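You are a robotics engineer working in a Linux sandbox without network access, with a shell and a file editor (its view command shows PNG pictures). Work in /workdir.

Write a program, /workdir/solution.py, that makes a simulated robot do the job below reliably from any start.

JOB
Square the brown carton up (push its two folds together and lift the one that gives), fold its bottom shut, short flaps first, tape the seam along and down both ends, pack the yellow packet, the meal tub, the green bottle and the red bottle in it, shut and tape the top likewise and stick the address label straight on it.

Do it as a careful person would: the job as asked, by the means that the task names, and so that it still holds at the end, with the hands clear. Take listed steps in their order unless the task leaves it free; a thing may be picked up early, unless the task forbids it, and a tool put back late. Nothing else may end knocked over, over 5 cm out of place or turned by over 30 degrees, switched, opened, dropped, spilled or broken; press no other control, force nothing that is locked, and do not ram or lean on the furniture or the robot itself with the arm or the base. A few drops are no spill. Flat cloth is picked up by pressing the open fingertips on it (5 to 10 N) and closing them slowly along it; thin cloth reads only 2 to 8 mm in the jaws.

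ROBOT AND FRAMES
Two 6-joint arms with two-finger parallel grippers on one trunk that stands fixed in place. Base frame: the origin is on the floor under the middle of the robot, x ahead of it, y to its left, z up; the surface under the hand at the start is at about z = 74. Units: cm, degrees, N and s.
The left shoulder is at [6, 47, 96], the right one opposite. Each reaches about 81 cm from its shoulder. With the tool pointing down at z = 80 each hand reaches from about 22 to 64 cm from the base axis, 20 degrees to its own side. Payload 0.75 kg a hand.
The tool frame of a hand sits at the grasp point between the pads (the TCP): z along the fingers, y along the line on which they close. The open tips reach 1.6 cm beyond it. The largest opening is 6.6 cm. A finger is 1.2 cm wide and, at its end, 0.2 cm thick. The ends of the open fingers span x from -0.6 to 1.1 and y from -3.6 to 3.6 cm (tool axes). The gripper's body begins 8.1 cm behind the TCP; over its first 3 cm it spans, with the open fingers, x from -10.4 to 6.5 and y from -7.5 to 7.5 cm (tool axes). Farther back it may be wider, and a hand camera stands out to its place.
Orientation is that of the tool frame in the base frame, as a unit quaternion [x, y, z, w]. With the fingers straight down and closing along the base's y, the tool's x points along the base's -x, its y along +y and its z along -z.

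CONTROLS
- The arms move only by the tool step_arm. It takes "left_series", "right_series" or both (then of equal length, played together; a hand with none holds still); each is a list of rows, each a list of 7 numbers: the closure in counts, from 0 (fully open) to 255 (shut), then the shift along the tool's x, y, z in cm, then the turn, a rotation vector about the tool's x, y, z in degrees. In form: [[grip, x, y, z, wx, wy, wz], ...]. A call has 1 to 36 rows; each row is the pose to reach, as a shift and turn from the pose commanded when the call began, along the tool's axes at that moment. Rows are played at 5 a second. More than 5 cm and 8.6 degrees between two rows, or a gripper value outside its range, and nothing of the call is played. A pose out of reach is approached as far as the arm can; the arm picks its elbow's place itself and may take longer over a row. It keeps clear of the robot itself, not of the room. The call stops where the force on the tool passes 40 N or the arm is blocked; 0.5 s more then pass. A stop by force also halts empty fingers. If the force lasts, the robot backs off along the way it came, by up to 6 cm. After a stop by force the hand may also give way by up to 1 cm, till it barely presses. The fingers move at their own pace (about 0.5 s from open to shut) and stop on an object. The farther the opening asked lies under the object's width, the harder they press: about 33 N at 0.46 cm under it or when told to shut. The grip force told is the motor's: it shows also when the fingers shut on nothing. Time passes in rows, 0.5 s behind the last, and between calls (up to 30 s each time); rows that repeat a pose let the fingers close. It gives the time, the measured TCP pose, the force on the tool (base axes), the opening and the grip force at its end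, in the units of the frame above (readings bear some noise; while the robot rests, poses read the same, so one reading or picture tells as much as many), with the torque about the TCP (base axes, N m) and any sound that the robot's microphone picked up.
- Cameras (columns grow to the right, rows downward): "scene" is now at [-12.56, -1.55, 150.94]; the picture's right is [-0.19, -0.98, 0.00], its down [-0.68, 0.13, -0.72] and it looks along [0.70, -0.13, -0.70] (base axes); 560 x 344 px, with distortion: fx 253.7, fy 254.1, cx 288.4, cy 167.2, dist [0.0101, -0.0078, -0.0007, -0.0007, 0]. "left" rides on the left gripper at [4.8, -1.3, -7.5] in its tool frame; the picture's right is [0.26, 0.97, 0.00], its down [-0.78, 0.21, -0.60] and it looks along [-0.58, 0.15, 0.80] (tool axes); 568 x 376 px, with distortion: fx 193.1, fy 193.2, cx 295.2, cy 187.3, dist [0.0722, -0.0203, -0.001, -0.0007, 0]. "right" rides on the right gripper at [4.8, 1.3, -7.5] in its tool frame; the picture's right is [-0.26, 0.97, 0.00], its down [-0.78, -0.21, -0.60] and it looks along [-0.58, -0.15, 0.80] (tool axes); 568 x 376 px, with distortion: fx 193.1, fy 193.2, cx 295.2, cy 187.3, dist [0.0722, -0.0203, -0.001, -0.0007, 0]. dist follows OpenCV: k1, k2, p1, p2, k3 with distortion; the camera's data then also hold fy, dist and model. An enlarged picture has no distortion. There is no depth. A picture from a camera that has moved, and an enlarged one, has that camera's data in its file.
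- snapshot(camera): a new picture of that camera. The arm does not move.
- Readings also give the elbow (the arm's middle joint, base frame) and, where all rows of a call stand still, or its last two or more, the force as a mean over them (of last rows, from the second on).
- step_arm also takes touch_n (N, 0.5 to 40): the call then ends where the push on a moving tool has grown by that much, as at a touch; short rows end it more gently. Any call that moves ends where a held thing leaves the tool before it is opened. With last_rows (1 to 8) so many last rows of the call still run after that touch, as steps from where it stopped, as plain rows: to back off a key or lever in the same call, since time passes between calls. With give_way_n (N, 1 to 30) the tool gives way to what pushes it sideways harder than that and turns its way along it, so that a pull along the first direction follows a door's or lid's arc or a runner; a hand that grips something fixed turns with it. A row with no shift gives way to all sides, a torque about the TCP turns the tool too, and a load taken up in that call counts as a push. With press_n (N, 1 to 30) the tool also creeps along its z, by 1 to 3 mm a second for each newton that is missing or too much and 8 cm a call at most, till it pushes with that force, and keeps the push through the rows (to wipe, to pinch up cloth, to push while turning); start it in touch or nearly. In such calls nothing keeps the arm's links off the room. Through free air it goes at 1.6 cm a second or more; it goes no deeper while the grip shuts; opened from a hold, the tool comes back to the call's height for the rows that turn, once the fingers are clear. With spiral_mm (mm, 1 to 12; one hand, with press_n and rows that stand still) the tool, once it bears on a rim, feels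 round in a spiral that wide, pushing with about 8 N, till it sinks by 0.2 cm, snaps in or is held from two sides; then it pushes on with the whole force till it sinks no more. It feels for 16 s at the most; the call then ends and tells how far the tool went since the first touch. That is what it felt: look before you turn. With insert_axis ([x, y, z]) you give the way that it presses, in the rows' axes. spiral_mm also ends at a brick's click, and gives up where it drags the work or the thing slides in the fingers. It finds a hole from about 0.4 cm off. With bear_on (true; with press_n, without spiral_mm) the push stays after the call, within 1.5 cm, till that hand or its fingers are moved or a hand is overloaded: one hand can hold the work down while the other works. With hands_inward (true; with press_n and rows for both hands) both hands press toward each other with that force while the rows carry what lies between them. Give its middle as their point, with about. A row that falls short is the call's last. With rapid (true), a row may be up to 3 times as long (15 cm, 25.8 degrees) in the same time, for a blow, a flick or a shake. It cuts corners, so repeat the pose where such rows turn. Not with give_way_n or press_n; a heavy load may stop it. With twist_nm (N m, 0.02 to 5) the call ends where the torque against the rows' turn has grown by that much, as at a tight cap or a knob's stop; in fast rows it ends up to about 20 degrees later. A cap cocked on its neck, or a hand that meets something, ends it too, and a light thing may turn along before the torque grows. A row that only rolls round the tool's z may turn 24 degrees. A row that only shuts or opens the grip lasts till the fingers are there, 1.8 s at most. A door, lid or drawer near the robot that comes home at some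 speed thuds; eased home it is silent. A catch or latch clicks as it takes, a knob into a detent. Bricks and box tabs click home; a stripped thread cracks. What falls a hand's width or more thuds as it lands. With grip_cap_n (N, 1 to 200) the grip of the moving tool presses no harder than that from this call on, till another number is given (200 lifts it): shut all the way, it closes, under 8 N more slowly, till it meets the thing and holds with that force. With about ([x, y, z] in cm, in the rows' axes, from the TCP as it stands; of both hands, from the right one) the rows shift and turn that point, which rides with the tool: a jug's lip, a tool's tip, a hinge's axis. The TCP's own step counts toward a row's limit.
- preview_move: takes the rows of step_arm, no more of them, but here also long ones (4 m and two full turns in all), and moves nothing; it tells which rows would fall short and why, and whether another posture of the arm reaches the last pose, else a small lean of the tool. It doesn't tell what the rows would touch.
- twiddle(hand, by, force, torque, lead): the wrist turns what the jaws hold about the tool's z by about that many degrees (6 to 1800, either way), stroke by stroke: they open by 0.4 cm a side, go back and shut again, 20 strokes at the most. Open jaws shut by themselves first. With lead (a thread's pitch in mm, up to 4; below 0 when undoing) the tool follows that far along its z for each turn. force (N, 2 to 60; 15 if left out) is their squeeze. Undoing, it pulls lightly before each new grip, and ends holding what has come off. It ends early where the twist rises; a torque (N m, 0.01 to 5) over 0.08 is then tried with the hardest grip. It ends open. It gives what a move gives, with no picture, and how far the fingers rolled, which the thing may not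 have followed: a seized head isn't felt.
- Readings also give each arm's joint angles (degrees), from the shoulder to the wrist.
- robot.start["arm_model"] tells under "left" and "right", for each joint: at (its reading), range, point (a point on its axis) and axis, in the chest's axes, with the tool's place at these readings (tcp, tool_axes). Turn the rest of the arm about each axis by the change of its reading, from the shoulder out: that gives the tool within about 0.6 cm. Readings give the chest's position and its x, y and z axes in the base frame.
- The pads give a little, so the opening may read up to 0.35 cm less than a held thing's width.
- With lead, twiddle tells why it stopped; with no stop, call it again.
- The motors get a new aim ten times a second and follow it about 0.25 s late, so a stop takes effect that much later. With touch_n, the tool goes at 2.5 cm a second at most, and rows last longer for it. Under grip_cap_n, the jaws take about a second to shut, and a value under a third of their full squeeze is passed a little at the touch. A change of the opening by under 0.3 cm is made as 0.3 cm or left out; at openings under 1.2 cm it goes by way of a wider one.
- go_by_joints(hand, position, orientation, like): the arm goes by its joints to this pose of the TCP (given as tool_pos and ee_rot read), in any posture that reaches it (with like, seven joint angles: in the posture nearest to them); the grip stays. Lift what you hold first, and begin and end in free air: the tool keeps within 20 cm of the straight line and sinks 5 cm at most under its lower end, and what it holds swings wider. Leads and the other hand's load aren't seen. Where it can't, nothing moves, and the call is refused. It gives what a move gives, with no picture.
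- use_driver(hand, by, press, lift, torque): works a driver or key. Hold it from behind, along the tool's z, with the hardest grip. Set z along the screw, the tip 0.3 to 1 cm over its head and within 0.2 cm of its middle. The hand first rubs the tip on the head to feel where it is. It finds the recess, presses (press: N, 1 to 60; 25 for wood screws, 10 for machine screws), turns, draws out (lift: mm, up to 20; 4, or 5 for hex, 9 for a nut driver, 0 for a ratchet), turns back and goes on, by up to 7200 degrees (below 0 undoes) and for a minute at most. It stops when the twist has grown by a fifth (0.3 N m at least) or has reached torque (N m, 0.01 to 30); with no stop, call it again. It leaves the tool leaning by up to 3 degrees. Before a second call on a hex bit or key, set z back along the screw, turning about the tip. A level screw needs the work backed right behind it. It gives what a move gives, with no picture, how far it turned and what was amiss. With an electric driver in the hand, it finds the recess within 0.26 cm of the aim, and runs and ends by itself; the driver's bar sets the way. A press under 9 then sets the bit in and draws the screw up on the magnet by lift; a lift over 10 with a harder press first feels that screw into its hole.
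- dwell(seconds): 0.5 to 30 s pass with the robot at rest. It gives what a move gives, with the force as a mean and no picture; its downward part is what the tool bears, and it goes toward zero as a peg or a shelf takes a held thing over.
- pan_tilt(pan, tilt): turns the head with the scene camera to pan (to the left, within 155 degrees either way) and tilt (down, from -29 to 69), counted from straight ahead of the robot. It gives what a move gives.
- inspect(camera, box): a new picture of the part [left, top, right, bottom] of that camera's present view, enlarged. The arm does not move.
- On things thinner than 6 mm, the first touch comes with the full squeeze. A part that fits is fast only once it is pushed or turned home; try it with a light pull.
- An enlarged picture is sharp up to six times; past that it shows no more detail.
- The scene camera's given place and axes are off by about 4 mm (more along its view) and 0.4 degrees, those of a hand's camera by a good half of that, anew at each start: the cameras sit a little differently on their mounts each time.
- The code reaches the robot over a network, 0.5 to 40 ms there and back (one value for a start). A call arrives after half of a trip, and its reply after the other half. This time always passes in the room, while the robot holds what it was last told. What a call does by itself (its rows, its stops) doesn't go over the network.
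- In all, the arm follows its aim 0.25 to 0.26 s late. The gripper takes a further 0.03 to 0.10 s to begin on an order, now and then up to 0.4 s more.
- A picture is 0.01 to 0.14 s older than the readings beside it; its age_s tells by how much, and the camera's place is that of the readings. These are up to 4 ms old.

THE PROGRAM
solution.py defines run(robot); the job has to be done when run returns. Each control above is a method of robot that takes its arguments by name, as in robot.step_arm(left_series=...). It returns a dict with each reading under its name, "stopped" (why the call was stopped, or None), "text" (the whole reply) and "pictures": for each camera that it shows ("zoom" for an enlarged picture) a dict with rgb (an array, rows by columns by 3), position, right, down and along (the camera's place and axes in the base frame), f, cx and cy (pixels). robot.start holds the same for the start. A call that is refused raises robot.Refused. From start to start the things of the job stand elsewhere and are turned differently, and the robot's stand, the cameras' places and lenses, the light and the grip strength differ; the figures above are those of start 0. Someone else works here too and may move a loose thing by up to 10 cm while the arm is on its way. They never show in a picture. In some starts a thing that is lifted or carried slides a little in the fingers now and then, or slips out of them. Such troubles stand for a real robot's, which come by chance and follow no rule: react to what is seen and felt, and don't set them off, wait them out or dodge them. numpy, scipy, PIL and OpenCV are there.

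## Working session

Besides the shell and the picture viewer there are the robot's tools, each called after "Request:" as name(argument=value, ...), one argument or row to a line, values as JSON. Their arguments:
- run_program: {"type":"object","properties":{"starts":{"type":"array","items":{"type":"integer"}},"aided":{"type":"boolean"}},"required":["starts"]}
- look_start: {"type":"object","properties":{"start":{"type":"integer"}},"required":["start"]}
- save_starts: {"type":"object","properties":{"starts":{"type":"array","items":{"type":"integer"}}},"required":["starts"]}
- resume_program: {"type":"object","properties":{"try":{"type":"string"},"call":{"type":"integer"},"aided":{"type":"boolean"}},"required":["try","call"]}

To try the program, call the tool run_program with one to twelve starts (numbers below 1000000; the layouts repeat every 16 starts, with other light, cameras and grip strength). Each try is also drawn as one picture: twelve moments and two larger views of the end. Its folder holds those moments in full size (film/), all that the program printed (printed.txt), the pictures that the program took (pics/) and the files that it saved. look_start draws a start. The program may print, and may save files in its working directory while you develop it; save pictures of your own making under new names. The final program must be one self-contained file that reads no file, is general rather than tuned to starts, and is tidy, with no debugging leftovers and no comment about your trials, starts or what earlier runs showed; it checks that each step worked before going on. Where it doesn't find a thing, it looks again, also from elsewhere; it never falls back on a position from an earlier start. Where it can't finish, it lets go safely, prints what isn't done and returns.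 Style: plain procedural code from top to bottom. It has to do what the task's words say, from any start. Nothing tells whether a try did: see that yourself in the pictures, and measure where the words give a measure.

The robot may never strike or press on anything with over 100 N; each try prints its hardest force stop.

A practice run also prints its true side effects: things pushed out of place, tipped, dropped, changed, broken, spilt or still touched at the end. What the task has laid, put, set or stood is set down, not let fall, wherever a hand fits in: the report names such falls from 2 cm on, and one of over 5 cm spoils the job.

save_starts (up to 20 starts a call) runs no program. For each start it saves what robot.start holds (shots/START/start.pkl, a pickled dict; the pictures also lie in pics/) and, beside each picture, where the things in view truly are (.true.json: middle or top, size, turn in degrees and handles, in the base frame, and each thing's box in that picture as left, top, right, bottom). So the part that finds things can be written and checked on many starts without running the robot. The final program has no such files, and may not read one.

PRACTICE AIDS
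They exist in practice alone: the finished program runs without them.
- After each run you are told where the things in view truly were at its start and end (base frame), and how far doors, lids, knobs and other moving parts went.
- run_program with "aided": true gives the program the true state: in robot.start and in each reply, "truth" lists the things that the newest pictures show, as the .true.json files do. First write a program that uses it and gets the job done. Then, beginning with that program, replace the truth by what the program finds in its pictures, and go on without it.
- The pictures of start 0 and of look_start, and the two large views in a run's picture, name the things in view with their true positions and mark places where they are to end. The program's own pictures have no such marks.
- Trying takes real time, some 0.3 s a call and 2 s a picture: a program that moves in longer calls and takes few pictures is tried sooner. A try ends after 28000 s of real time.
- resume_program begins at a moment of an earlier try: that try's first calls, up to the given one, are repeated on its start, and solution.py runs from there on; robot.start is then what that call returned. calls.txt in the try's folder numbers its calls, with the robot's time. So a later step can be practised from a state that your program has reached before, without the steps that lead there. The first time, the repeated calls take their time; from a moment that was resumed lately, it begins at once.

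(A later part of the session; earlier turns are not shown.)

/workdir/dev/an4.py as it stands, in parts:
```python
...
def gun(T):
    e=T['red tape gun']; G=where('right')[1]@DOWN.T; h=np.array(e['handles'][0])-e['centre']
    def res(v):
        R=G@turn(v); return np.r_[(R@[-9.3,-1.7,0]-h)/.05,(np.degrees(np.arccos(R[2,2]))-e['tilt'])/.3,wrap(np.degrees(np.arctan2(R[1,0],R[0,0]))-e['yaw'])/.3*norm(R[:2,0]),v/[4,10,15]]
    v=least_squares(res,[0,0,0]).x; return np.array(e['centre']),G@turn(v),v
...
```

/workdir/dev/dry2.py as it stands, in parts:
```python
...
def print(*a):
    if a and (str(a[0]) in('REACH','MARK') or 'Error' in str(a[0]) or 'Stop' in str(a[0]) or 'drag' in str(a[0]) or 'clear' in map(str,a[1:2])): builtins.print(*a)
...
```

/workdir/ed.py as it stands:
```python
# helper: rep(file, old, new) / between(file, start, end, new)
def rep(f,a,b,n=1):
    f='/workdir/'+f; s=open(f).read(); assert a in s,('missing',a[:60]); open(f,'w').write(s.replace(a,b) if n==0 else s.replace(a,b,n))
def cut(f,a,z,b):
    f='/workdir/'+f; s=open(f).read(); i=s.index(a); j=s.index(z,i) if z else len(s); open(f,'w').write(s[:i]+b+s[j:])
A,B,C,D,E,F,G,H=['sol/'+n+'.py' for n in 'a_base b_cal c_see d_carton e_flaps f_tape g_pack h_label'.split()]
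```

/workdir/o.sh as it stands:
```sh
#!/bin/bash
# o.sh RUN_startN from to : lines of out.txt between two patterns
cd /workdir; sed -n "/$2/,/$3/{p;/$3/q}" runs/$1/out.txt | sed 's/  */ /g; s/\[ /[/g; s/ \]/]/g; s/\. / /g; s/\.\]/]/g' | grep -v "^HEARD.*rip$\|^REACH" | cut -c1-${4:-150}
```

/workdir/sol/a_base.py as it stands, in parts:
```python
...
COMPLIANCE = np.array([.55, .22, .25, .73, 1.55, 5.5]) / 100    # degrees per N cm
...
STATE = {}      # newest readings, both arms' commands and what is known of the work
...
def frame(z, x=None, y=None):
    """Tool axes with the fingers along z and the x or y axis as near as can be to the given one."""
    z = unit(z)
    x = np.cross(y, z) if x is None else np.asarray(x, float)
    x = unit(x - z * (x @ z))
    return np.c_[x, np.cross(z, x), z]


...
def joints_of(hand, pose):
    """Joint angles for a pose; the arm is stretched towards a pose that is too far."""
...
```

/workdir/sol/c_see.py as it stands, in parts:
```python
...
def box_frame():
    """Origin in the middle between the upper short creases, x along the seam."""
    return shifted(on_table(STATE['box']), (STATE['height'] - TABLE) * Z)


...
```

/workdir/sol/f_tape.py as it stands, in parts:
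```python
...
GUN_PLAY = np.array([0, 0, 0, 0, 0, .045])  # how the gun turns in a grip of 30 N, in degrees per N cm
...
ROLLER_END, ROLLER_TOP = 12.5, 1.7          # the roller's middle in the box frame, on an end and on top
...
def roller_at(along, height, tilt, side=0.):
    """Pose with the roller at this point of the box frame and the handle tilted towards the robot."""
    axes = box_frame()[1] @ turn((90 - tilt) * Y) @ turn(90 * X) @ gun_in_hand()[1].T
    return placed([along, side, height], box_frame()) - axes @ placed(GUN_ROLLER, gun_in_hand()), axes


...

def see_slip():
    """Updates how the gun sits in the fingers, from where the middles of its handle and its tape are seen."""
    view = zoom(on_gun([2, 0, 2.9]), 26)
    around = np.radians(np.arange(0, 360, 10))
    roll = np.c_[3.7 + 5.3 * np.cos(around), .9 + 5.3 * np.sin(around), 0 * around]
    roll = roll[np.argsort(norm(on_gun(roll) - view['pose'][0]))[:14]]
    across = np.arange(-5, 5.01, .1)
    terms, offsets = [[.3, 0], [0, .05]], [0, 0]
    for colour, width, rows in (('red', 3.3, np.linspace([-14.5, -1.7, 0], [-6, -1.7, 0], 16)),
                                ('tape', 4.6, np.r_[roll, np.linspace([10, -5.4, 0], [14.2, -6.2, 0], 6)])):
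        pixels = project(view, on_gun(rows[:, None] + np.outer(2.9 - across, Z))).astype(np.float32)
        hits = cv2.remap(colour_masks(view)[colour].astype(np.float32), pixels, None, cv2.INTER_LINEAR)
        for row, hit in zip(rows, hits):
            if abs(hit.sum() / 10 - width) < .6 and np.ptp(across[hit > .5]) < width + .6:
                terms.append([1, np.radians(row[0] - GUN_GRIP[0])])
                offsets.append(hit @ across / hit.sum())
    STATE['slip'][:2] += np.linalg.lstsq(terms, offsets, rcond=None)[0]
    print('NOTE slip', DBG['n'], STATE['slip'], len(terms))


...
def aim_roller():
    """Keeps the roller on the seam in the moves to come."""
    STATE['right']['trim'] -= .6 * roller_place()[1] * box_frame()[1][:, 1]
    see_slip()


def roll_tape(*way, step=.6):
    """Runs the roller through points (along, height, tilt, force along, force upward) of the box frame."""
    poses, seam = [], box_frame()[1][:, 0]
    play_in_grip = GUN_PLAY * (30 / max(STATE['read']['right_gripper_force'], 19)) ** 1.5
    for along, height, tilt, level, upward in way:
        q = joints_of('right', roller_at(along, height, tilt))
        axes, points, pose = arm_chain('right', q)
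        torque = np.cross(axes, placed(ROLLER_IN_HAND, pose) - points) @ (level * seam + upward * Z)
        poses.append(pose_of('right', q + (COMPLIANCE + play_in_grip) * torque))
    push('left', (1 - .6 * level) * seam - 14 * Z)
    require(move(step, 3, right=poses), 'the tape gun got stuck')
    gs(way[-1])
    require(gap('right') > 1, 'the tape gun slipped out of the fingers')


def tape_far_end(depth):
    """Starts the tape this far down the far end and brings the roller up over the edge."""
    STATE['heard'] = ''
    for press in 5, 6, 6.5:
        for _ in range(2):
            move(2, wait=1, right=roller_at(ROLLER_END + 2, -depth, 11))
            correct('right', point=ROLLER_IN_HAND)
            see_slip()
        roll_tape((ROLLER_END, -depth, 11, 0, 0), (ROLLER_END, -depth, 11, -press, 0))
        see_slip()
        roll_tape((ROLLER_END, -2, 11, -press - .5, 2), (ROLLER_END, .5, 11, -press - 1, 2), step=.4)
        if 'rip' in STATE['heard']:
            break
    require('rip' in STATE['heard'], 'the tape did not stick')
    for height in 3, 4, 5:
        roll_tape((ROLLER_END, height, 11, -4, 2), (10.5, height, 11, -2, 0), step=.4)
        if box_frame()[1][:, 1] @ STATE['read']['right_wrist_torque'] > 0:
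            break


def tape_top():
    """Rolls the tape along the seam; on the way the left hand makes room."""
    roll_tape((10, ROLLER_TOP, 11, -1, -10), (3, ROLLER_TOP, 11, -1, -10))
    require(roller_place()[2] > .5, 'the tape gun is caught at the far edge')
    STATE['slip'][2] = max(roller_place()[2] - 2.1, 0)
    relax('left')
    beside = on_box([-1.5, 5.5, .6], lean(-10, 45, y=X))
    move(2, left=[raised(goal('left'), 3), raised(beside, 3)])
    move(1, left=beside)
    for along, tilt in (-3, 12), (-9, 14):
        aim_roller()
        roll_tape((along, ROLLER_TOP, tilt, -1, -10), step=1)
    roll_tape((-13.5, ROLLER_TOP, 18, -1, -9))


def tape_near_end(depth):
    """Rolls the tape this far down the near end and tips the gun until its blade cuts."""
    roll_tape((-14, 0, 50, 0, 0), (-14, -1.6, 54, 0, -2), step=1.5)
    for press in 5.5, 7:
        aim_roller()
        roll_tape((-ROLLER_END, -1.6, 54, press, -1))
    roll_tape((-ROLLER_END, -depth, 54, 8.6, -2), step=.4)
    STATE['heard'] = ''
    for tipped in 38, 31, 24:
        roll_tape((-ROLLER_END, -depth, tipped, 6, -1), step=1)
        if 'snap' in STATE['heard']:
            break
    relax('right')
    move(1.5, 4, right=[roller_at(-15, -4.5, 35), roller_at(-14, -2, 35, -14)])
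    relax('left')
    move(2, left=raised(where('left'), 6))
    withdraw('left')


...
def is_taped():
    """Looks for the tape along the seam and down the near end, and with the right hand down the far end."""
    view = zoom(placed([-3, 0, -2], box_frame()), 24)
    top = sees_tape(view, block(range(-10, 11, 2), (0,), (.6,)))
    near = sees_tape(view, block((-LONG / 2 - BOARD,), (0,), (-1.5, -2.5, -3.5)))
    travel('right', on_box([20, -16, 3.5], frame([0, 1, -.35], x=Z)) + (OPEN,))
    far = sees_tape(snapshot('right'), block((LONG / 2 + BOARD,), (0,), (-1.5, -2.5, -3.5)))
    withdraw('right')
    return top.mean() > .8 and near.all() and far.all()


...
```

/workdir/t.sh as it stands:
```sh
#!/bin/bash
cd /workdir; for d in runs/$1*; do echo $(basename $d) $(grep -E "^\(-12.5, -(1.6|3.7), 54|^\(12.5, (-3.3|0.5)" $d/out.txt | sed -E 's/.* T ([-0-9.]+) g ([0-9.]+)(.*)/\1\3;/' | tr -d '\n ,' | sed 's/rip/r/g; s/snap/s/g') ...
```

```bash
cd /workdir && cat sol/a_base.py && cat dev/shim.py && cat dev/an4.py
```

```text
"""Erects the carton, tapes its bottom, packs it, tapes its top and labels it.

A pose is (position, rotation matrix) of a TCP, in cm, in the base frame as
corrected by calibrate(). Angles are in degrees, forces in N.
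"""
import itertools

import cv2
import numpy as np
from scipy.spatial import cKDTree
from scipy.spatial.transform import Rotation

X, Y, Z = np.eye(3)
TABLE = 74.0
HANDS = ('left', 'right')
SHOULDER = {'left': np.array([6., 47, 96]), 'right': np.array([6., -47, 96])}
MIRROR = {'left': np.array([-1, 1, 1, -1, 1, -1]), 'right': np.ones(6)}
UPPER_ARM, FOREARM, HAND, ELBOW_OFFSET, REACH = 30.58, 30.0, 19.97, 11.24, 59.6
JOINT_MIN = np.array([-174, -103, 3, -174, 0, -174])
JOINT_MAX = np.array([174, 69.5, 177, 174, 125, 174])
COMPLIANCE = np.array([.55, .22, .25, .73, 1.55, 5.5]) / 100    # degrees per N cm
FRICTION_LAG = np.array([.2, .5, .45, .1, .1, .25])
REST = np.array([-15, -20, 115, 0, 85, 0])
OPEN = 6.6
NO_LOAD = (0, (0, 0, 0))    # a held thing's weight, and its middle in the tool frame
DOWN = np.diag([-1., 1, -1])

ROBOT = []      # the robot, while run() runs
STATE = {}      # newest readings, both arms' commands and what is known of the work


def require(condition, what):
    """Gives the job up unless the condition holds."""
    if not condition:
        raise RuntimeError(what)


# ---------------------------------------------------------------- geometry

def norm(v):
    return np.linalg.norm(v, axis=-1)


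def unit(v):
    v = np.asarray(v, float)
    return v / norm(v)[..., None]


def turn(vector):
    return cv2.Rodrigues(np.radians(np.asarray(vector, float)))[0]


def turn_vector(matrix):
    return Rotation.from_matrix(matrix).as_rotvec(degrees=True)


def wrap(angle, period=360):
    return (angle + period / 2) % period - period / 2


def frame(z, x=None, y=None):
    """Tool axes with the fingers along z and the x or y axis as near as can be to the given one."""
    z = unit(z)
    x = np.cross(y, z) if x is None else np.asarray(x, float)
    x = unit(x - z * (x @ z))
    return np.c_[x, np.cross(z, x), z]


def lean(to_x, to_y, x=None, y=None):
    """Tool axes pointing down, the wrist leaning by these angles towards x and y."""
    return frame([-np.tan(np.radians(to_x)), -np.tan(np.radians(to_y)), -1], x, y)


def tip_at(point, axes):
    return np.asarray(point, float) - axes @ [.25, 0, 1.6], axes


def shifted(pose, shift):
    return pose[0] + shift, pose[1]


def raised(pose, height):
    return shifted(pose, height * Z)


def backed(pose, distance):
    return shifted(pose, -distance * pose[1][:, 2])


def swung(pose, pivot, vector):
    rotation = turn(vector)
    return pivot + rotation @ (pose[0] - pivot), rotation @ pose[1]


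def placed(points, pose):
    return pose[0] + np.asarray(points, float) @ pose[1].T


def arm_chain(hand, q):
    """The six joint axes, a point on each, and the tool pose."""
    waist = turn(q[0] * Z)
    fore = waist @ turn((q[1] + q[2]) * Y)
    rolled = fore @ turn(q[3] * Z)
    tool = rolled @ turn(q[4] * Y) @ turn(q[5] * Z)
    shoulder = SHOULDER[hand]
    elbow = shoulder + UPPER_ARM * waist @ turn((q[1] + ELBOW_OFFSET) * Y)[:, 2]
    wrist = elbow + FOREARM * fore[:, 2]
    axes = np.array([Z, waist[:, 1], waist[:, 1], fore[:, 2], rolled[:, 1], tool[:, 2]])
    points = np.array([shoulder, shoulder, elbow, wrist, wrist, wrist])
    return axes, points, (wrist + HAND * tool[:, 2], tool)


def pose_of(hand, q):
    return arm_chain(hand, q)[2]


def joints_of(hand, pose):
    """Joint angles for a pose; the arm is stretched towards a pose that is too far."""
    wrist = pose[0] - HAND * pose[1][:, 2] - SHOULDER[hand]
    span = min(norm(wrist), UPPER_ARM + FOREARM - .15)
    slope = np.degrees(np.arctan2(norm(wrist[:2]), wrist[2]))
    spare = (UPPER_ARM ** 2 - FOREARM ** 2) / span
    upper = slope - np.degrees(np.arccos((span + spare) / (2 * UPPER_ARM))) - ELBOW_OFFSET
    fore = slope + np.degrees(np.arccos((span - spare) / (2 * FOREARM)))
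    waist = np.degrees(np.arctan2(wrist[1], wrist[0]))
    m = (turn(waist * Z) @ turn(fore * Y)).T @ pose[1]
    bend = [np.arctan2(m[1, 2], m[0, 2]), np.arccos(np.clip(m[2, 2], -1, 1)), np.arctan2(m[2, 1], -m[2, 0])]
    return np.r_[waist, upper, fore - upper, np.degrees(bend)]


def within_reach(hand, pose):
    """The pose, leant towards the shoulder as far as the arm needs to reach it."""
    home, back = SHOULDER[hand] - pose[0], -pose[1][:, 2]
    widest = np.arccos(np.clip((home @ home + HAND ** 2 - REACH ** 2) / (2 * HAND * norm(home)), -1, 1))
    excess = np.degrees(np.arccos(np.clip(unit(home) @ back, -1, 1)) - widest)
    return swung(pose, pose[0], excess * unit(np.cross(back, home))) if excess > 0 else pose


def reach_margin(hand, pose):
    """Degrees left to the nearest joint limit, to a straight elbow or to a straight wrist."""
    q = joints_of(hand, pose)
    return min((q - JOINT_MIN).min(), (JOINT_MAX - q).min(), q[2] - 30, q[4] - 15)


# ---------------------------------------------------------------- motion

def call(name, **arguments):
    reply = getattr(ROBOT[0], name)(**arguments)
    if 'left_tool_pos' in reply:
        STATE['read'] = {key: value for key, value in reply.items() if key != 'pictures'}
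    STATE['heard'] += str(reply.get('heard') or '')
    return reply


def read_pose(hand):
    read = STATE['read']
    return np.array(read[hand + '_tool_pos']), Rotation.from_quat(read[hand + '_ee_rot']).as_matrix()


def corrected(hand, q, error):
    """True tool pose for motor angles q, given the joints' zero errors and the shoulder's shift."""
    return shifted(pose_of(hand, q + error[:6]), error[6:9])


def where(hand):
    return corrected(hand, joints_of(hand, read_pose(hand)), STATE[hand]['error'])


def gap(hand):
    return STATE['read'][hand + '_finger_gap']


def goal(hand):
    return STATE[hand]['goal']


def push(hand, force=(0, 0, 0), lever=(0, 0, 0)):
    """From the next move on the soft arm exerts this force, at the lever's end from the TCP."""
    STATE[hand]['wrench'] = np.r_[force, np.cross(lever, force)]


def motor_angles(hand, pose):
    """What to command so that the tool, under its load, truly gets to the pose."""
    arm = STATE[hand]
    q = joints_of(hand, within_reach(hand, shifted(pose, arm['trim'] - arm['error'][6:9])))
    axes, points, _ = arm_chain(hand, q)
    torque = np.cross(axes, pose[0] - points) @ arm['wrench'][:3] + axes @ arm['wrench'][3:]
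    torque += np.cross(axes, placed(arm['load'][1], pose) - points) @ Z * arm['load'][0]
    q = q - arm['error'][:6] + COMPLIANCE * torque
    arm['lead'] = np.clip(arm['lead'] + q - arm['motors'], -FRICTION_LAG, FRICTION_LAG)
    arm['motors'] = q
    return np.clip(q + arm['lead'], JOINT_MIN, JOINT_MAX)


def rows_between(hand, a, b):
    (p, r), (s, t) = pose_of(hand, a), pose_of(hand, b)
    return max(norm(s - p) / 4.4, norm(turn_vector(r.T @ t)) / 7.6, abs(b - a)[:6].max() / 14)


def split_rows(a, b):
    """Rows of motor angles from a to b, each short enough for the robot."""
    if max(rows_between(hand, a[hand], b[hand]) for hand in a) <= 1.1:
        return [b]
    middle = {hand: (a[hand] + b[hand]) / 2 for hand in a}
    return split_rows(a, middle) + split_rows(middle, b)


def send_rows(rows):
    """Plays rows of motor angles and openings in one call; returns those left, and why it was stopped."""
    rows = [{hand: np.r_[STATE[hand]['sent'], STATE[hand]['gap']] for hand in HANDS}] + rows
    rows = [row for a, b in zip(rows, rows[1:]) for row in split_rows(a, b)]
    count, series = min(len(rows), 36), {}
    for hand in HANDS:
        origin, axes = pose_of(hand, STATE[hand]['sent'])
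        series[hand + '_series'] = []
        for row in rows[:count]:
            p, r = pose_of(hand, row[hand])
            closure = float(np.clip((OPEN - row[hand][6]) / OPEN * 255, 0, 255))
            series[hand + '_series'].append([closure, *(axes.T @ (p - origin)).tolist(),
                                             *turn_vector(axes.T @ r).tolist()])
    reply = call('step_arm', **series)
    stopped = reply['stopped'] or ''
    if 'row ' in stopped:
        count = min(count, int(stopped.split('row ')[1].split()[0].strip(':,')))
    for hand in HANDS:
        STATE[hand]['gap'] = rows[count - 1][hand][6]
        short = any(key.startswith(hand + ' hand out of reach') and f' {count} (' in str(note)
                    for key, note in reply.items())
        STATE[hand]['sent'] = joints_of(hand, read_pose(hand)) if stopped or short else rows[count - 1][hand][:6]
    return rows[count - bool(stopped):], stopped


def play(paths):
    """Plays equally long lists of (position, axes, opening); tells whether they ran to their end."""
    moving = list(paths)
    count = len(paths[moving[0]])
    paths = {hand: paths.get(hand, [goal(hand) + (STATE[hand]['gap'],)] * count) for hand in HANDS}
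    rows = [{hand: np.r_[motor_angles(hand, path[k]), path[k][2]] for hand, path in paths.items()}
            for k in range(count)]
    stops = 0
    while rows and stops < 2:
        rows, stopped = send_rows(rows)
        stops += .25 if 'left the tool' in stopped else bool(stopped)
    for hand in moving:
        STATE[hand].update(dict(goal=where(hand), trim=np.zeros(3)) if rows else dict(goal=paths[hand][-1][:2]))
    return not rows


def between(hand, a, b, shares):
    """Poses on the line from a to b; wide turns go the way that the wrist's joints allow."""
    qa, qb = joints_of(hand, a), joints_of(hand, b)
    vector = turn_vector(a[1].T @ b[1])
    wide = norm(vector) > 30 and abs(qb - qa)[3:].max() > 45
    return [(a[0] + (b[0] - a[0]) * t,
             pose_of(hand, qa + (qb - qa) * t)[1] if wide and t < 1 else a[1] @ turn(vector * t),
             a[2] + (b[2] - a[2]) * t) for t in shares]


def move(step=4., swing=7., wait=0, **ways):
    """Moves one or both hands through poses (each may carry an opening), step cm and swing degrees a row."""
    ways = {hand: way if isinstance(way, list) else [way] for hand, way in ways.items()}
    paths = {hand: [goal(hand) + (STATE[hand]['gap'],)] for hand in ways}
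    for k in range(max(map(len, ways.values()))):
        legs, count = {}, 1
        for hand, way in ways.items():
            start = paths[hand][-1]
            legs[hand] = start, (way[min(k, len(way) - 1)] + start[2:])[:3]
            rough = between(hand, *legs[hand], np.linspace(0, 1, 5))
            angle = sum(norm(turn_vector(a[1].T @ b[1])) for a, b in zip(rough, rough[1:]))
            count = max(count, int(np.ceil(max(norm(rough[-1][0] - start[0]) / step, angle / swing))))
        for hand in ways:
            paths[hand] += between(hand, *legs[hand], np.arange(1, count + 1) / count)
    return play({hand: path[1:] + path[-1:] * wait for hand, path in paths.items()})


def grip(**gaps):
    return move(wait=3, **{hand: goal(hand) + (opening,) for hand, opening in gaps.items()})


def correct(hand, axes=(1, 1, 1), limit=1.5, point=(0, 0, 0)):
    """Trims the coming moves by what a point of the tool now lags behind its goal."""
    lag = (placed(point, goal(hand)) - placed(point, where(hand))) * axes
    STATE[hand]['trim'] = np.clip(STATE[hand]['trim'] + .8 * lag, -limit, limit)
    return norm(lag)


def settle(hand):
    if correct(hand) > .25:
        move(**{hand: goal(hand)})


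def relax(*hands):
    for hand in hands:
        STATE[hand]['trim'] = np.zeros(3)
        push(hand)


def rest(*hands):
    """Takes hands that are clear of the work out of the head camera's view."""
    relax(*hands)
    move(**{hand: pose_of(hand, REST * MIRROR[hand]) + (OPEN,) for hand in hands})


def travel(hand, pose, over=None):
    """Moves a free hand to the pose, crossing the table no lower than the given height."""
    over = STATE['clear'] if over is None else over
    require(norm(pose[0] - SHOULDER[hand]) < REACH + HAND, 'the work is out of reach')
    relax(hand)
    way = [shifted(end, (over - end[0][2]) * Z) for end in (goal(hand), pose) if end[0][2] < over]
    far = norm((goal(hand)[0] - pose[0])[:2]) > 12
    require(move(wait=1, **{hand: (way if far else []) + [pose]}), 'an arm met something on its way')


def withdraw(hand):
    travel(hand, shifted(goal(hand), max(STATE['clear'] - goal(hand)[0][2], 0) * Z))
    rest(hand)


def steer(steps, swing=5., down=.7):
    """Moves loaded hands through steps ({hand: pose}), making up for their lag after each."""
    for step in steps:
        move(1, swing, **step)
        for hand in step:
            correct(hand, limit=3)
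            STATE[hand]['trim'][2] = np.clip(STATE[hand]['trim'][2], -down, 1.5)


def begin(robot):
    ROBOT[:] = [robot]
    STATE.clear()
    STATE.update(read=robot.start, heard='', taped=0, clear=TABLE + 14, scene_error=np.zeros(6))
    for hand in HANDS:
        q = joints_of(hand, read_pose(hand))
        STATE[hand] = dict(goal=read_pose(hand), gap=OPEN, sent=q, motors=q, lead=np.zeros(6),
                           error=np.zeros(15), load=NO_LOAD)
        relax(hand)


# ---- debug shim
import pickle, time, builtins, traceback
np.set_printoptions(precision=2,suppress=True,linewidth=200)
def print(*a): builtins.print(*a,file=open('out.txt','a'))
DBG={'n':0,'truth':{},'log':[],'states':{},'tag':None}
_call=call
def call(name,**kw):
    DBG['states'][DBG['n']]=pickle.dumps((dict(STATE,read={k:v for k,v in STATE['read'].items() if k!='pictures'}),DBG['truth']))
    r=_call(name,**kw); DBG['n']+=1; n=DBG['n']
    DBG['truth'].update({e['name']:dict(e,n=n) for e in r.get('truth') or []})
    fr=[f'{f.name}:{f.lineno}' for f in traceback.extract_stack()[:-1] if f.name not in('play','move','run','main','<module>','wrapper') and 'solution' in f.filename]
    DBG['log'].append((n,name,kw,{k:v for k,v in r.items() if k!='pictures'},fr))
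    if r.get('stopped') and 'left the tool' not in r['stopped']: print('STOP',n,fr,r['stopped'][11:90])
    if 'out of reach' in r.get('text',''): print('SHORT',n,fr,r['text'].split('out of reach')[1].split('\n')[0][35:])
    if r.get('heard') and r['heard']!='rip': print('HEARD',n,r['heard'])
    return r
_make_view=make_view
def make_view(p,hand=None):
    v=_make_view(p,hand); n=DBG['n']; v['n']=n
    cv2.imwrite(f'v{n:03d}.png',v['rgb'][...,::-1]); pickle.dump(dict(v,rgb=None,truth=DBG['truth']),open(f'v{n:03d}.pk','wb')); return v
_play=play
def play(paths):
    for h,path in paths.items():
        m,k=min((reach_margin(h,within_reach(h,p[:2]))-99*(norm(turn_vector(within_reach(h,p[:2])[1].T@p[1]))>12 and p[0][2]<97),k) for k,p in enumerate(path))
        if m<0: print('REACH',h,DBG['n']+1,[f'{f.name}:{f.lineno}' for f in traceback.extract_stack() if f.name not in('play','move','grip')][-1],joints_of(h,path[k]).round(),round(float(norm(path[k][0]-HAND*path[k][1][:,2]-SHOULDER[h])),1))
    return _play(paths)
def mark(name): print('MARK',name,DBG['n'],STATE['read']['t'])
def sh(tag='',hands=HANDS):
    print(tag,DBG['n'],*[f"{h[0]} {where(h)[0].round(1)} e{(where(h)[0]-goal(h)[0]).round(1)} F{np.round(STATE['read'][h+'_force']).astype(int)} g{gap(h)}" for h in hands])
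def lagforce(h):
    q=joints_of(h,read_pose(h)); ax,pt,P=arm_chain(h,q); J=np.cross(ax,P[0]-pt); w=COMPLIANCE/FRICTION_LAG
    return np.linalg.lstsq(J*w[:,None],(STATE[h]['sent']-q)/FRICTION_LAG,rcond=None)[0]
def tr(tag=''):
    o=[]
    for k,e in DBG['truth'].items():
        if e['n']<DBG['n']: continue
        k=k.replace('brown carton ','')
        if 'now' in e and ('wall' in k and 'left' not in k or 'flap' in k and abs(e['now'])<2): pass
        elif 'now' in e: o.append(''.join(w[0] for w in k.split()[:2])+'=%d'%e['now'])
        elif k=='brown carton': o.append(f"ton {e['centre']} y{e['yaw']:.0f} t{e['tilt']}")
    print(tag,DBG['n'],' '.join(sorted(o)))
_run=globals().get('run')
def run(robot):
    t=time.time()
    try:
        if RESUME:
            ROBOT[:]=[robot]; DBG['n']=RESUME[0]; s,DBG['truth']=pickle.loads(RESUME[1]); STATE.update(s); STATE.setdefault('taped',int(STATE.get('height',99)<86))
        elif 'main' in globals(): begin(robot)
        main() if 'main' in globals() else _run(robot)
    except Exception: print("Error",[f"{f.name}:{f.lineno}" for f in traceback.extract_tb(__import__("sys").exc_info()[2])][2:],traceback.format_exc().splitlines()[-1])
    finally:
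        DBG['states'][DBG['n']]=pickle.dumps((STATE,DBG['truth'])); pickle.dump(DBG['states'],open('states.pkl','wb')); pickle.dump(DBG['log'],open('log.pkl','wb')); print('END',DBG['n'],'real',round(time.time()-t))
def tbox():
    T=DBG['truth']; w=[T[k] for k in('brown carton','brown carton back wall','brown carton left wall','brown carton right wall') if k in T]
    if len(w)<4: w=w[:2]*2
    a,b=sorted((w[:2],w[2:]),key=lambda p:-min(e['n'] for e in p))[0]
    c=(np.array(a['centre'])+b['centre'])/2; d=np.array(a['centre'])-b['centre']
    yaw=a['yaw'] if a is w[0] else np.degrees(np.arctan2(d[1],d[0])); return np.r_[c[:2],wrap(yaw,180)],DBG['n']-min(a['n'],b['n'])
_see_box=see_box
def see_box(*a,**k):
    try: return _see_box(*a,**k)
    finally:
        if DBG['truth']: t,age=tbox(); tr(f"see {STATE['box'][:4].round(1)}{STATE['box'][4:].round().astype(int)} err{(STATE['box'][:3]-t).round(1)}"+'old'*(age>0))
        else: print('see',DBG['n'],STATE['box'].round(1))
TN={'label':'address label','tape gun':'red tape gun'}
_agreement=agreement
def agreement(v,p):
    r=_agreement(v,p)
    if __import__('sys')._getframe(1).f_code.co_name=='approach': print('   near',round(r[0]/max(r[1],1),2),r[1])
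    return r
def gs(tag=''):
    c,C=box_frame(); p,R=where('right'); G=R@DOWN.T; e=DBG['truth'].get('red tape gun'); r=STATE['read']
    print(tag,DBG['n'],'rol',roller_place().round(1),'phi',round(np.degrees(np.arctan2(G[:,0]@C[:,0],-G[2,0]))),*(['inh',(G.T@(np.array(e['centre'])-p)+GUN_GRIP-[0,0,2.9]).round(1),'t',e['tilt'],'box',(tbox()[0]-STATE['box'][:3]).round(1)] if e else []),'F',(C.T@r['right_force']).round().astype(int),'T',round(C[:,1]@r['right_wrist_torque'],2),'g',gap('right'),r.get('heard') or '')
def lb(tag='',hand='left'):
    zoom(placed([0,0,5],where('left')),13); e=DBG['truth'].get('address label'); hand and snapshot(hand)
    sh(tag,['left']); e and print('   label',e['centre'],e['yaw'],e.get('tilt'),e.get('size'),'age',DBG['n']-e['n'])
exec(open('/workdir/dev/o2.py').read())
from scipy.optimize import least_squares
def tb(T):
    w=[T[k] for k in('brown carton','brown carton back wall','brown carton left wall','brown carton right wall') if k in T]
    if len(w)<4: w=w[:2]*2
    a,b=sorted((w[:2],w[2:]),key=lambda p:-min(e['n'] for e in p))[0]
    c=(np.array(a['centre'])+b['centre'])/2; d=np.array(a['centre'])-b['centre']
    yaw=a['yaw'] if a is w[0] else np.degrees(np.arctan2(d[1],d[0])); return c+4.9*Z,turn(wrap(yaw,180)*Z)
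def gun(T):
    e=T['red tape gun']; G=where('right')[1]@DOWN.T; h=np.array(e['handles'][0])-e['centre']
    def res(v):
        R=G@turn(v); return np.r_[(R@[-9.3,-1.7,0]-h)/.05,(np.degrees(np.arccos(R[2,2]))-e['tilt'])/.3,wrap(np.degrees(np.arctan2(R[1,0],R[0,0]))-e['yaw'])/.3*norm(R[:2,0]),v/[4,10,15]]
    v=least_squares(res,[0,0,0]).x; return np.array(e['centre']),G@turn(v),v
if __name__=='__main__':
  for r in sys.argv[1:]:
   for d in rd(r):
    L=ld(d+'/log.pkl'); S=ld(d+'/states.pkl'); k=0
    for n,name,kw,rep,fr in L:
        if any('raise_gun' in f for f in fr): k=0
        if not any('roll_tape' in f for f in fr): continue
        a,T=pickle.loads(S[n]); STATE.update(a); c,C=tb(T); p,R,v=gun(T); k+=1
        if k==1: print('\n'+d[-11:],n,'v',v.round(),end=' ')
        if k in(1,2,3,4,5,6,9,10): print(str((C.T@(p+R@[14.2,-5.05,0]-c)).round(1)[1:])+''.join(w.strip()[:1] for w in (rep.get('heard') or '').split(',')),end=' ')
```

```bash
cd /workdir && python3 dev/an4.py 082 081 2>&1 | cut -c1-200; echo; ./t.sh 082; ./t.sh 081; ./o.sh 082_start29 "MARK gun 181" "MARK taped 217" 150
```

```text
082_start22 186 v [0. 3. 9.] [ 0. -4.]r [-0.3 -0.1]rr [0.3 1.9] [-0.2  1.7]rrr [-0.1  1.7]r [-0.1  1.6]r [-0.2 -1.4]r [-0.2 -1.5] 
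082_start22 431 v [-2.  3.  8.] [ 0. -4.]r [0.3 0.1]rr [0.8 1.7]r [0.  1.6]rrr [-0.1  1.7]r [-0.1  1.6]rr [-0.3 -0.5]r [-0.4 -2.2]r 
082_start25 186 v [-2.  3.  7.] [ 0.2 -4.3]r [ 0.2 -0.3]rr [1.1 1.8]r [-0.2  1.7]rrr [-0.1  1.7]r [0.  1.6]rr [-0.2 -1.5]r [-0.3 -1.5] 
082_start28 183 v [-2.  2.  7.] [ 0.  -4.2]r [-0.3 -0.4]rr [0.7 1.7]r [-0.   1.7]rrr [0.1 1.7]r [0.2 1.6]rr [-0.3 -1.3]r [-0.4 -1.3] 
082_start29 186 v [-3.  2. 11.] [-0.1 -4.5]r [ 0.  -0.5]rr [1.9 1.8] [1.3 1.8]srr [0.  1.7]rr [-0.3  1.7]r [-0.7 -2.3]r [-0.2 -2.4] 
082_start29 429 v [ 1.  3. 13.] [ 0.5 -4.7]r [ 0.7 -0.7]rr [1.7 1.8] [1.  1.8]srr [-0.7  1.7]r [-0.2  1.7]rr [ 0.1 -2.5] [ 0.3 -2.7] 
082_start29 486 v [-1.  6. 12.] [ 0.9 -4.6]r [ 1.2 -0.5]r [1.9 1.8] [1.7 1.8] [0.1 1.7]sr [-0.2  1.7]rr [-0.5 -2.3] [-0.  -2.1] 
082_start29 542 v [ 0.  5. 12.] [ 0.6 -4.3]r [ 0.8 -0.3]r [1.2 1.8] [0.3 1.7]rrr [-0.8  1.6]r [-0.2  1.7]rr [-0.1 -2.5] [-0.  -2.6]r 
082_start30 186 v [0. 3. 7.] [-0.  -4.2]r [-0.4 -0.4]rr [0.5 1.8] [0.1 1.7]rrr [0.1 1.7]rr [-0.1  1.6]r [-0.2 -1.2]r [-0.4 -1.5]r 
082_start30 447 v [-1.  3.  7.] [ 0.  -4.3]r [ 0.4 -0.5]rr [0.7 1.8] [-0.2  1.7]rrr [0.  1.7]r [-0.   1.6]r [-0.1 -2. ]r [-0.2 -2.2] 
081_start19 200 v [1. 3. 8.] [ 0.8 -4.3]r [-0.3 -0.4]rr [0.6 1.7] [0.1 1.6]rrr [0.  1.7]r [0.1 1.6]rr [-0.1 -1.5]r [ 0.  -1.8] 
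081_start30 186 v [-1.  2.  8.] [-0.3 -3.8]r [-0.3  0.3]rr [0.3 2.1]r [0.  1.7]rrr [-0.1  1.7]rr [0.4 1.7]r [-0.2 -0.8]r [-0.  -0.9] 

082_start22 -0.99r;-0.97rr;0.99r;1.09;1.11r;-0.97r;-0.97rr;0.99r;1.08r;1.13r; 16 21 9 16 20 7
082_start25 -0.99r;-0.86rr;0.94r;1.11;1.11r; 16 19 5
082_start28 -1.32r;-1.15rr;1.11r;1.24;1.34rr; 16 19 10
082_start29 -0.8r;-0.73rr;0.79r;0.85;0.96;-0.77r;-0.8rr;0.82;0.9;0.95;-0.68r;-0.73r;0.86;0.76;0.96;-0.75r;-0.73r;0.86;0.93r;0.93; 1 6 7 1 0 10 1 0 9 16 5 9
082_start30 -1.08r;-1.04rr;1.08r;1.04r;1.11r;-0.96r;-0.99rr;1.09r;1.17;1.24r; 16 21 8 16 20 9
081_start18
081_start19 -1.17r;-1.08rr;0.98r;1.03;1.15r; 17 20 5
081_start22
081_start25
081_start26
081_start28
081_start29
081_start30 -1.0r;-0.98rr;1.04r;1.05;1.05r; 16 20 11
MARK gun 181 353.1
NOTE slip 183 [0.36 1.66 0] 21
NOTE slip 185 [0.35 1.74 0] 20
(12.5, -3.3, 11, -5, 0) 186 rol [8.8 -0.2 -3.8] phi -1 inh [-0.1 1.1 -0.7] t 91 box [0.2 -0 0.7] F [15 4 -6] T -0.8 g 2.46 rip
NOTE slip 187 [0.44 3.17 0] 20
(12.5, 0.5, 11, -6, 2) 188 rol [7.9 0 0.5] phi -3 inh [-0.1 1.4 -0.8] t 91 box [0.2 -0 0.7] F [5 1 -11] T -0.73 g 2.52 rip, rip
(10.5, 3, 11, -2, 0) 189 rol [8.6 0.3 2.6] phi 5 inh [0.9 0.1 -1.2] t 95 box [0.2 -0 0.7] F [12 6 -3] T 0.17 g 2.18 
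(3, 1.7, 11, -1, -10) 190 rol [2.7 0.1 2.5] phi 9 inh [0.8 0.3 -1.1] t 95 box [0.2 -0 0.7] F [7 3 9] T -0.14 g 2.18 snap, rip, rip
NOTE slip 193 [0.49 6.15 0.37] 22
(-3, 1.7, 12, -1, -10) 194 rol [-3.8 -0 2] phi 9 inh [0.8 0.3 -1.1] t 91 box [0.2 -0 0.7] F [5 4 6] T -0.05 g 2.18 rip, rip
NOTE slip 195 [0.51 6.08 0.37] 24
(-9, 1.7, 14, -1, -10) 196 rol [-10 -0.2 2] phi 10 inh [0.7 0.3 -1] t 90 box [0.2 -0 0.7] F [6 4 7] T -0.05 g 2.18 rip
(-13.5, 1.7, 18, -1, -9) 197 rol [-15.3 -0.7 0] phi 12 inh [0.7 0.1 -1] t 87 box [0.2 -0 0.7] F [6 6 -4] T 0.2 g 2.18 
(-14, -1.6, 54, 0, -2) 198 rol [-14.3 -0.2 -1.9] phi 52 inh [0.8 0.2 -0.9] t 89 box [0.2 -0 0.7] F [2 0 1] T 0.41 g 2.18 
NOTE slip 199 [0.7 6.04 0.37] 18
(-12.5, -1.6, 54, 5.5, -1) 200 rol [-10.3 0 0.8] phi 63 inh [1.3 -1.1 -0.8] t 90 box [0.2 -0 0.7] F [-3 -5 -3] T 0.79 g 2.48 rip
NOTE slip 201 [0.59 5 0.37] 15
(-12.5, -1.6, 54, 7, -1) 202 rol [-9.7 -0.1 1.5] phi 65 inh [1.4 -1.3 -0.8] t 91 box [0.2 -0 0.7] F [-6 -5 -2] T 0.85 g 2.58 
(-12.5, -3.7, 54, 8.6, -2) 203 rol [-9.4 -0.1 -0.5] phi 66 inh [1.5 -1.5 -0.9] t 90 box [0.2 -0 0.7] F [-4 1 0] T 0.96 g 2.62 
HEARD 204 snap
(-12.5, -3.7, 38, 6, -1) 204 rol [-8.6 -0.3 -1.4] phi 51 inh [1.4 -1.5 -0.8] t 89 box [0.2 -0 0.7] F [-4 0 -10] T 0.65 g 2.65 snap
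laid 212 rol [24.6 -64 -17.3] phi 90 inh [1.2 0.4 0.1] t 0 box [0.2 0 0.7] F [-1 1 17] T 0.28 g 2.18 
see [42.6 -8.8 -4.6 3][90 88 90 83] err[-0.2 0.1 -0.6] 217 bb=90 ton [43.7, -1.3, 86.9] y176 t90
MARK taped 217 420.4
```

```bash
cd /workdir && cat > /tmp/e.py <<'EOF'
exec(open('ed.py').read())
rep(F,'''def roll_tape(*way, step=.6):
    """Runs the roller through points (along, height, tilt, force along, force upward) of the box frame."""
    poses, seam = [], box_frame()[1][:, 0]
    play_in_grip = GUN_PLAY * (30 / max(STATE['read']['right_gripper_force'], 19)) ** 1.5
    for along, height, tilt, level, upward in way:
        q = joints_of('right', roller_at(along, height, tilt))
''','''def roll_tape(*way, step=.6, side=0.):
    """Runs the roller through points (along, height, tilt, force along, force upward) of the box frame.

    Returns the torque with which the carton then turns the gun.
    """
    poses, seam = [], box_frame()[1][:, 0]
    weakness = (30 / max(STATE['read']['right_gripper_force'], 19)) ** 1.5
    for along, height, tilt, level, upward in way:
        q = joints_of('right', roller_at(along, height, tilt, side * weakness))
''')
rep(F,"(COMPLIANCE + play_in_grip)","(COMPLIANCE + GUN_PLAY * weakness)")
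rep(F,"""'the tape gun slipped out of the fingers')
""","""'the tape gun slipped out of the fingers')
    return box_frame()[1][:, 1] @ STATE['read']['right_wrist_torque']
""")
rep(F,"""        roll_tape((ROLLER_END, height, 11, -4, 2), (10.5, height, 11, -2, 0), step=.4)
        if box_frame()[1][:, 1] @ STATE['read']['right_wrist_torque'] > 0:
            break
""","""        if roll_tape((ROLLER_END, height, 11, -4, 2), (10.5, height, 11, -2, 0), step=.4, side=-.75) > 0:
            break
""")
rep(F,"""    roll_tape((10, ROLLER_TOP, 11, -1, -10), (3,""","""    see_slip()
    roll_tape((10, ROLLER_TOP, 11, -1, -10), (3,""")
rep(F,"""    for press in 5.5, 7:
        aim_roller()
        roll_tape((-ROLLER_END, -1.6, 54, press, -1))
    roll_tape((-ROLLER_END, -depth, 54, 8.6, -2), step=.4)
""","""    for press in 5.5, 7, 8.5, 10:
        aim_roller()
        if roll_tape((-ROLLER_END, -1.6, 54, press, -1)) > .97 and press > 6:
            break
    depth += .35 * (press - 7)
    roll_tape((-ROLLER_END, -depth, 54, press + 1.6, -2), step=.4)
""")
EOF
python3 /tmp/e.py; cat dev/x6.py; cat mk2.py; grep -E "^\((-12.5|-14|10.5|3,)" runs/082_start29/out.txt | cut -c1-160
```

```text
def main():
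    tape_far_end(3.3); tape_top(); tape_near_end(3.7,66); lay_gun(GUN_ASIDE); see_box([90]*4); print('NOTE',is_taped()); STATE['taped']=1
    for f in turn_over,pack,seal,stick_label: f(); mark(f.__name__)
# mk2.py [exp.py ...] [RUN:CALL | RUN_startN:CALL] | final : builds solution.py from sol/*.py
import sys,glob,pickle
src=''.join(open(f).read() for f in sorted(glob.glob('/workdir/sol/*.py')))
if 'final' not in sys.argv:
    st=None
    for a in sys.argv[1:]:
        if ':' in a:
            r,n=a.split(':'); st=(int(n),pickle.load(open(glob.glob(f'/workdir/runs/{r if "_" in r else r+"*"}/states.pkl')[0],'rb'))[int(n)])
    src+=open('/workdir/dev/shim.py').read()+''.join(open(a).read() for a in sys.argv[1:] if a.endswith('.py'))+'RESUME=%r\n'%(st,)
open('/workdir/solution.py','w').write(src)
(10.5, 3, 11, -2, 0) 189 rol [8.6 0.3 2.6] phi 5 inh [ 0.9  0.1 -1.2] t 95 box [ 0.2 -0.   0.7] F [12  6 -3] T 0.17 g 2.18 
(3, 1.7, 11, -1, -10) 190 rol [2.7 0.1 2.5] phi 9 inh [ 0.8  0.3 -1.1] t 95 box [ 0.2 -0.   0.7] F [7 3 9] T -0.14 g 2.18 snap, rip, rip
(-14, -1.6, 54, 0, -2) 198 rol [-14.3  -0.2  -1.9] phi 52 inh [ 0.8  0.2 -0.9] t 89 box [ 0.2 -0.   0.7] F [2 0 1] T 0.41 g 2.18 
(-12.5, -1.6, 54, 5.5, -1) 200 rol [-10.3   0.    0.8] phi 63 inh [ 1.3 -1.1 -0.8] t 90 box [ 0.2 -0.   0.7] F [-3 -5 -3] T 0.79 g 2.48 rip
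(-12.5, -1.6, 54, 7, -1) 202 rol [-9.7 -0.1  1.5] phi 65 inh [ 1.4 -1.3 -0.8] t 91 box [ 0.2 -0.   0.7] F [-6 -5 -2] T 0.85 g 2.58 
(-12.5, -3.7, 54, 8.6, -2) 203 rol [-9.4 -0.1 -0.5] phi 66 inh [ 1.5 -1.5 -0.9] t 90 box [ 0.2 -0.   0.7] F [-4  1  0] T 0.96 g 2.62 
(-12.5, -3.7, 38, 6, -1) 204 rol [-8.6 -0.3 -1.4] phi 51 inh [ 1.4 -1.5 -0.8] t 89 box [ 0.2 -0.   0.7] F [ -4   0 -10] T 0.65 g 2.65 snap
(10.5, 3, 11, -2, 0) 432 rol [8.2 0.4 2.8] phi 5 inh [ 1.1  0.1 -1.1] t 95 box [ 0.3 -0.2  0.8] F [11  4 -4] T 0.33 g 2.18 
(3, 1.7, 11, -1, -10) 433 rol [2.7 0.1 2.6] phi 9 inh [ 0.9  0.3 -0.9] t 94 box [ 0.3 -0.2  0.8] F [6 3 9] T -0.13 g 2.18 snap, rip, rip
(-14, -1.6, 54, 0, -2) 441 rol [-14.4  -0.2  -2. ] phi 52 inh [ 1.1 -0.  -0.6] t 90 box [ 0.3 -0.2  0.8] F [1 1 2] T 0.41 g 2.21 
(-12.5, -1.6, 54, 5.5, -1) 443 rol [-10.3  -0.    0.9] phi 63 inh [ 1.6 -1.2 -0.5] t 91 box [ 0.3 -0.2  0.8] F [-5 -4 -4] T 0.82 g 2.48 
(-12.5, -1.6, 54, 7, -1) 445 rol [-9.7 -0.1  1.4] phi 65 inh [ 1.7 -1.4 -0.6] t 91 box [ 0.3 -0.2  0.8] F [-6 -6 -1] T 0.9 g 2.58 
(-12.5, -3.7, 54, 8.6, -2) 446 rol [-9.3 -0.1 -0.3] phi 66 inh [ 1.8 -1.7 -0.6] t 91 box [ 0.3 -0.2  0.8] F [-6 -3  1] T 0.95 g 2.65 
(-12.5, -3.7, 38, 6, -1) 447 rol [-8.5 -0.2 -1.3] phi 51 inh [ 1.7 -1.7 -0.6] t 91 box [ 0.3 -0.2  0.8] F [ -3  -1 -12] T 0.47 g 2.65 snap
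(10.5, 3, 11, -2, 0) 489 rol [8.4 0.2 2.7] phi 5 inh [ 1.1  0.1 -1.1] t 95 box [ 0.2 -0.1  0.6] F [11  6 -5] T 0.2 g 2.18 
(3, 1.7, 11, -1, -10) 490 rol [ 2.8 -0.1  2.6] phi 9 inh [ 1.   0.2 -1.2] t 96 box [ 0.2 -0.1  0.6] F [6 2 7] T -0.1 g 2.18 
(-14, -1.6, 54, 0, -2) 498 rol [-15.3   1.2  -1.3] phi 54 inh [ 1.   0.1 -1.1] t 90 box [ 0.2 -0.1  0.6] F [1 2 2] T 0.44 g 2.18 
(-12.5, -1.6, 54, 5.5, -1) 500 rol [-10.2  -0.9   0.9] phi 62 inh [ 1.5 -1.1 -1.1] t 91 box [ 0.2 -0.1  0.6] F [-4 -4 -2] T 0.86 g 2.48 
(-12.5, -1.6, 54, 7, -1) 502 rol [-9.7  0.1  2. ] phi 66 inh [ 1.5 -1.4 -1.1] t 90 box [ 0.2 -0.1  0.6] F [-2 -5 -4] T 0.76 g 2.56 
(-12.5, -3.7, 54, 8.6, -2) 503 rol [-9.5  0.4  0.2] phi 67 inh [ 1.7 -1.5 -1.1] t 90 box [ 0.2 -0.1  0.6] F [-3  0  1] T 0.96 g 2.62 
(-12.5, -3.7, 38, 6, -1) 504 rol [-8.4 -0.4 -1.2] phi 51 inh [ 1.6 -1.6 -1.2] t 90 box [ 0.2 -0.1  0.6] F [ -4   1 -12] T 0.55 g 2.67 snap
(10.5, 3, 11, -2, 0) 545 rol [8.5 0.  2.5] phi 5 inh [ 0.8  0.1 -1.1] t 94 box [ 0.3 -0.1  0.7] F [12  6 -4] T 0.19 g 2.18 
(3, 1.7, 11, -1, -10) 546 rol [ 2.8 -0.2  2.3] phi 9 inh [ 0.7  0.3 -0.9] t 92 box [ 0.3 -0.1  0.7] F [7 3 8] T -0.09 g 2.18 rip, rip, rip
(-14, -1.6, 54, 0, -2) 554 rol [-14.1  -0.   -2. ] phi 52 inh [ 0.7  0.2 -0.6] t 89 box [ 0.3 -0.1  0.7] F [1 2 1] T 0.41 g 2.18 
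(-12.5, -1.6, 54, 5.5, -1) 556 rol [-10.1  -0.1   0.7] phi 62 inh [ 1.3 -1.  -0.6] t 91 box [ 0.3 -0.1  0.7] F [-5 -4  0] T 0.86 g 2.5 
(-12.5, -1.6, 54, 7, -1) 558 rol [-9.5 -0.1  1.5] phi 65 inh [ 1.4 -1.4 -0.5] t 91 box [ 0.3 -0.1  0.7] F [-6 -5 -1] T 0.93 g 2.58 rip
(-12.5, -3.7, 54, 8.6, -2) 559 rol [-8.9 -0.3 -0.4] phi 66 inh [ 1.4 -1.7 -0.7] t 90 box [ 0.3 -0.1  0.7] F [-6 -5  2] T 0.93 g 2.69 
(-12.5, -3.7, 38, 6, -1) 560 rol [-8.1 -0.2 -1.3] phi 51 inh [ 1.5 -1.6 -0.8] t 91 box [ 0.3 -0.1  0.7] F [ -3  -1 -13] T 0.52 g 2.69 snap
```

```bash
cd /workdir && cat > /tmp/e.py <<'EOF'
exec(open('ed.py').read())
rep(F,"top.mean() > .8 and","top.all() and")
EOF
python3 /tmp/e.py; cat > dev/an11.py <<'EOF'
import pickle,glob,sys
o={}
for d in sorted(glob.glob('/workdir/runs/0[6-9]*_start*'))+sorted(glob.glob('/workdir/runs/1*_start*')):
    s=int(d.split('start')[1].split('_')[0])
    if s in o: continue
    try: L=pickle.load(open(d+'/log.pkl','rb'))
    except Exception: continue
    f=[r.get('right_gripper_force',0) for n,name,kw,r,fr in L if any('raise_gun' in x for x in fr)]
    if f: o[s]=round(max(f))
print(dict(sorted(o.items())))
EOF
python3 dev/an11.py; python3 mk2.py && python3 dev/dry2.py 2>&1 | tail -8
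```

```text
{0: 33, 1: 33, 2: 34, 3: 33, 4: 30, 5: 33, 7: 30, 8: 34, 9: 33, 10: 33, 11: 24, 12: 23, 14: 31, 15: 26, 16: 28, 17: 33, 18: 22, 19: 29, 22: 30, 25: 33, 28: 33, 29: 21, 30: 33}
MARK pack 297 0.0
MARK creased 317 0.0
MARK shut 357 0.0
MARK gun 366 0.0
CLEAR 373 ['seal:1249', 'tape_top:1189', 'send_rows:221'] hands 1.9 table 13.2
MARK taped 397 0.0
MARK seal 402 0.0
MARK stick_label 428 0.0
```

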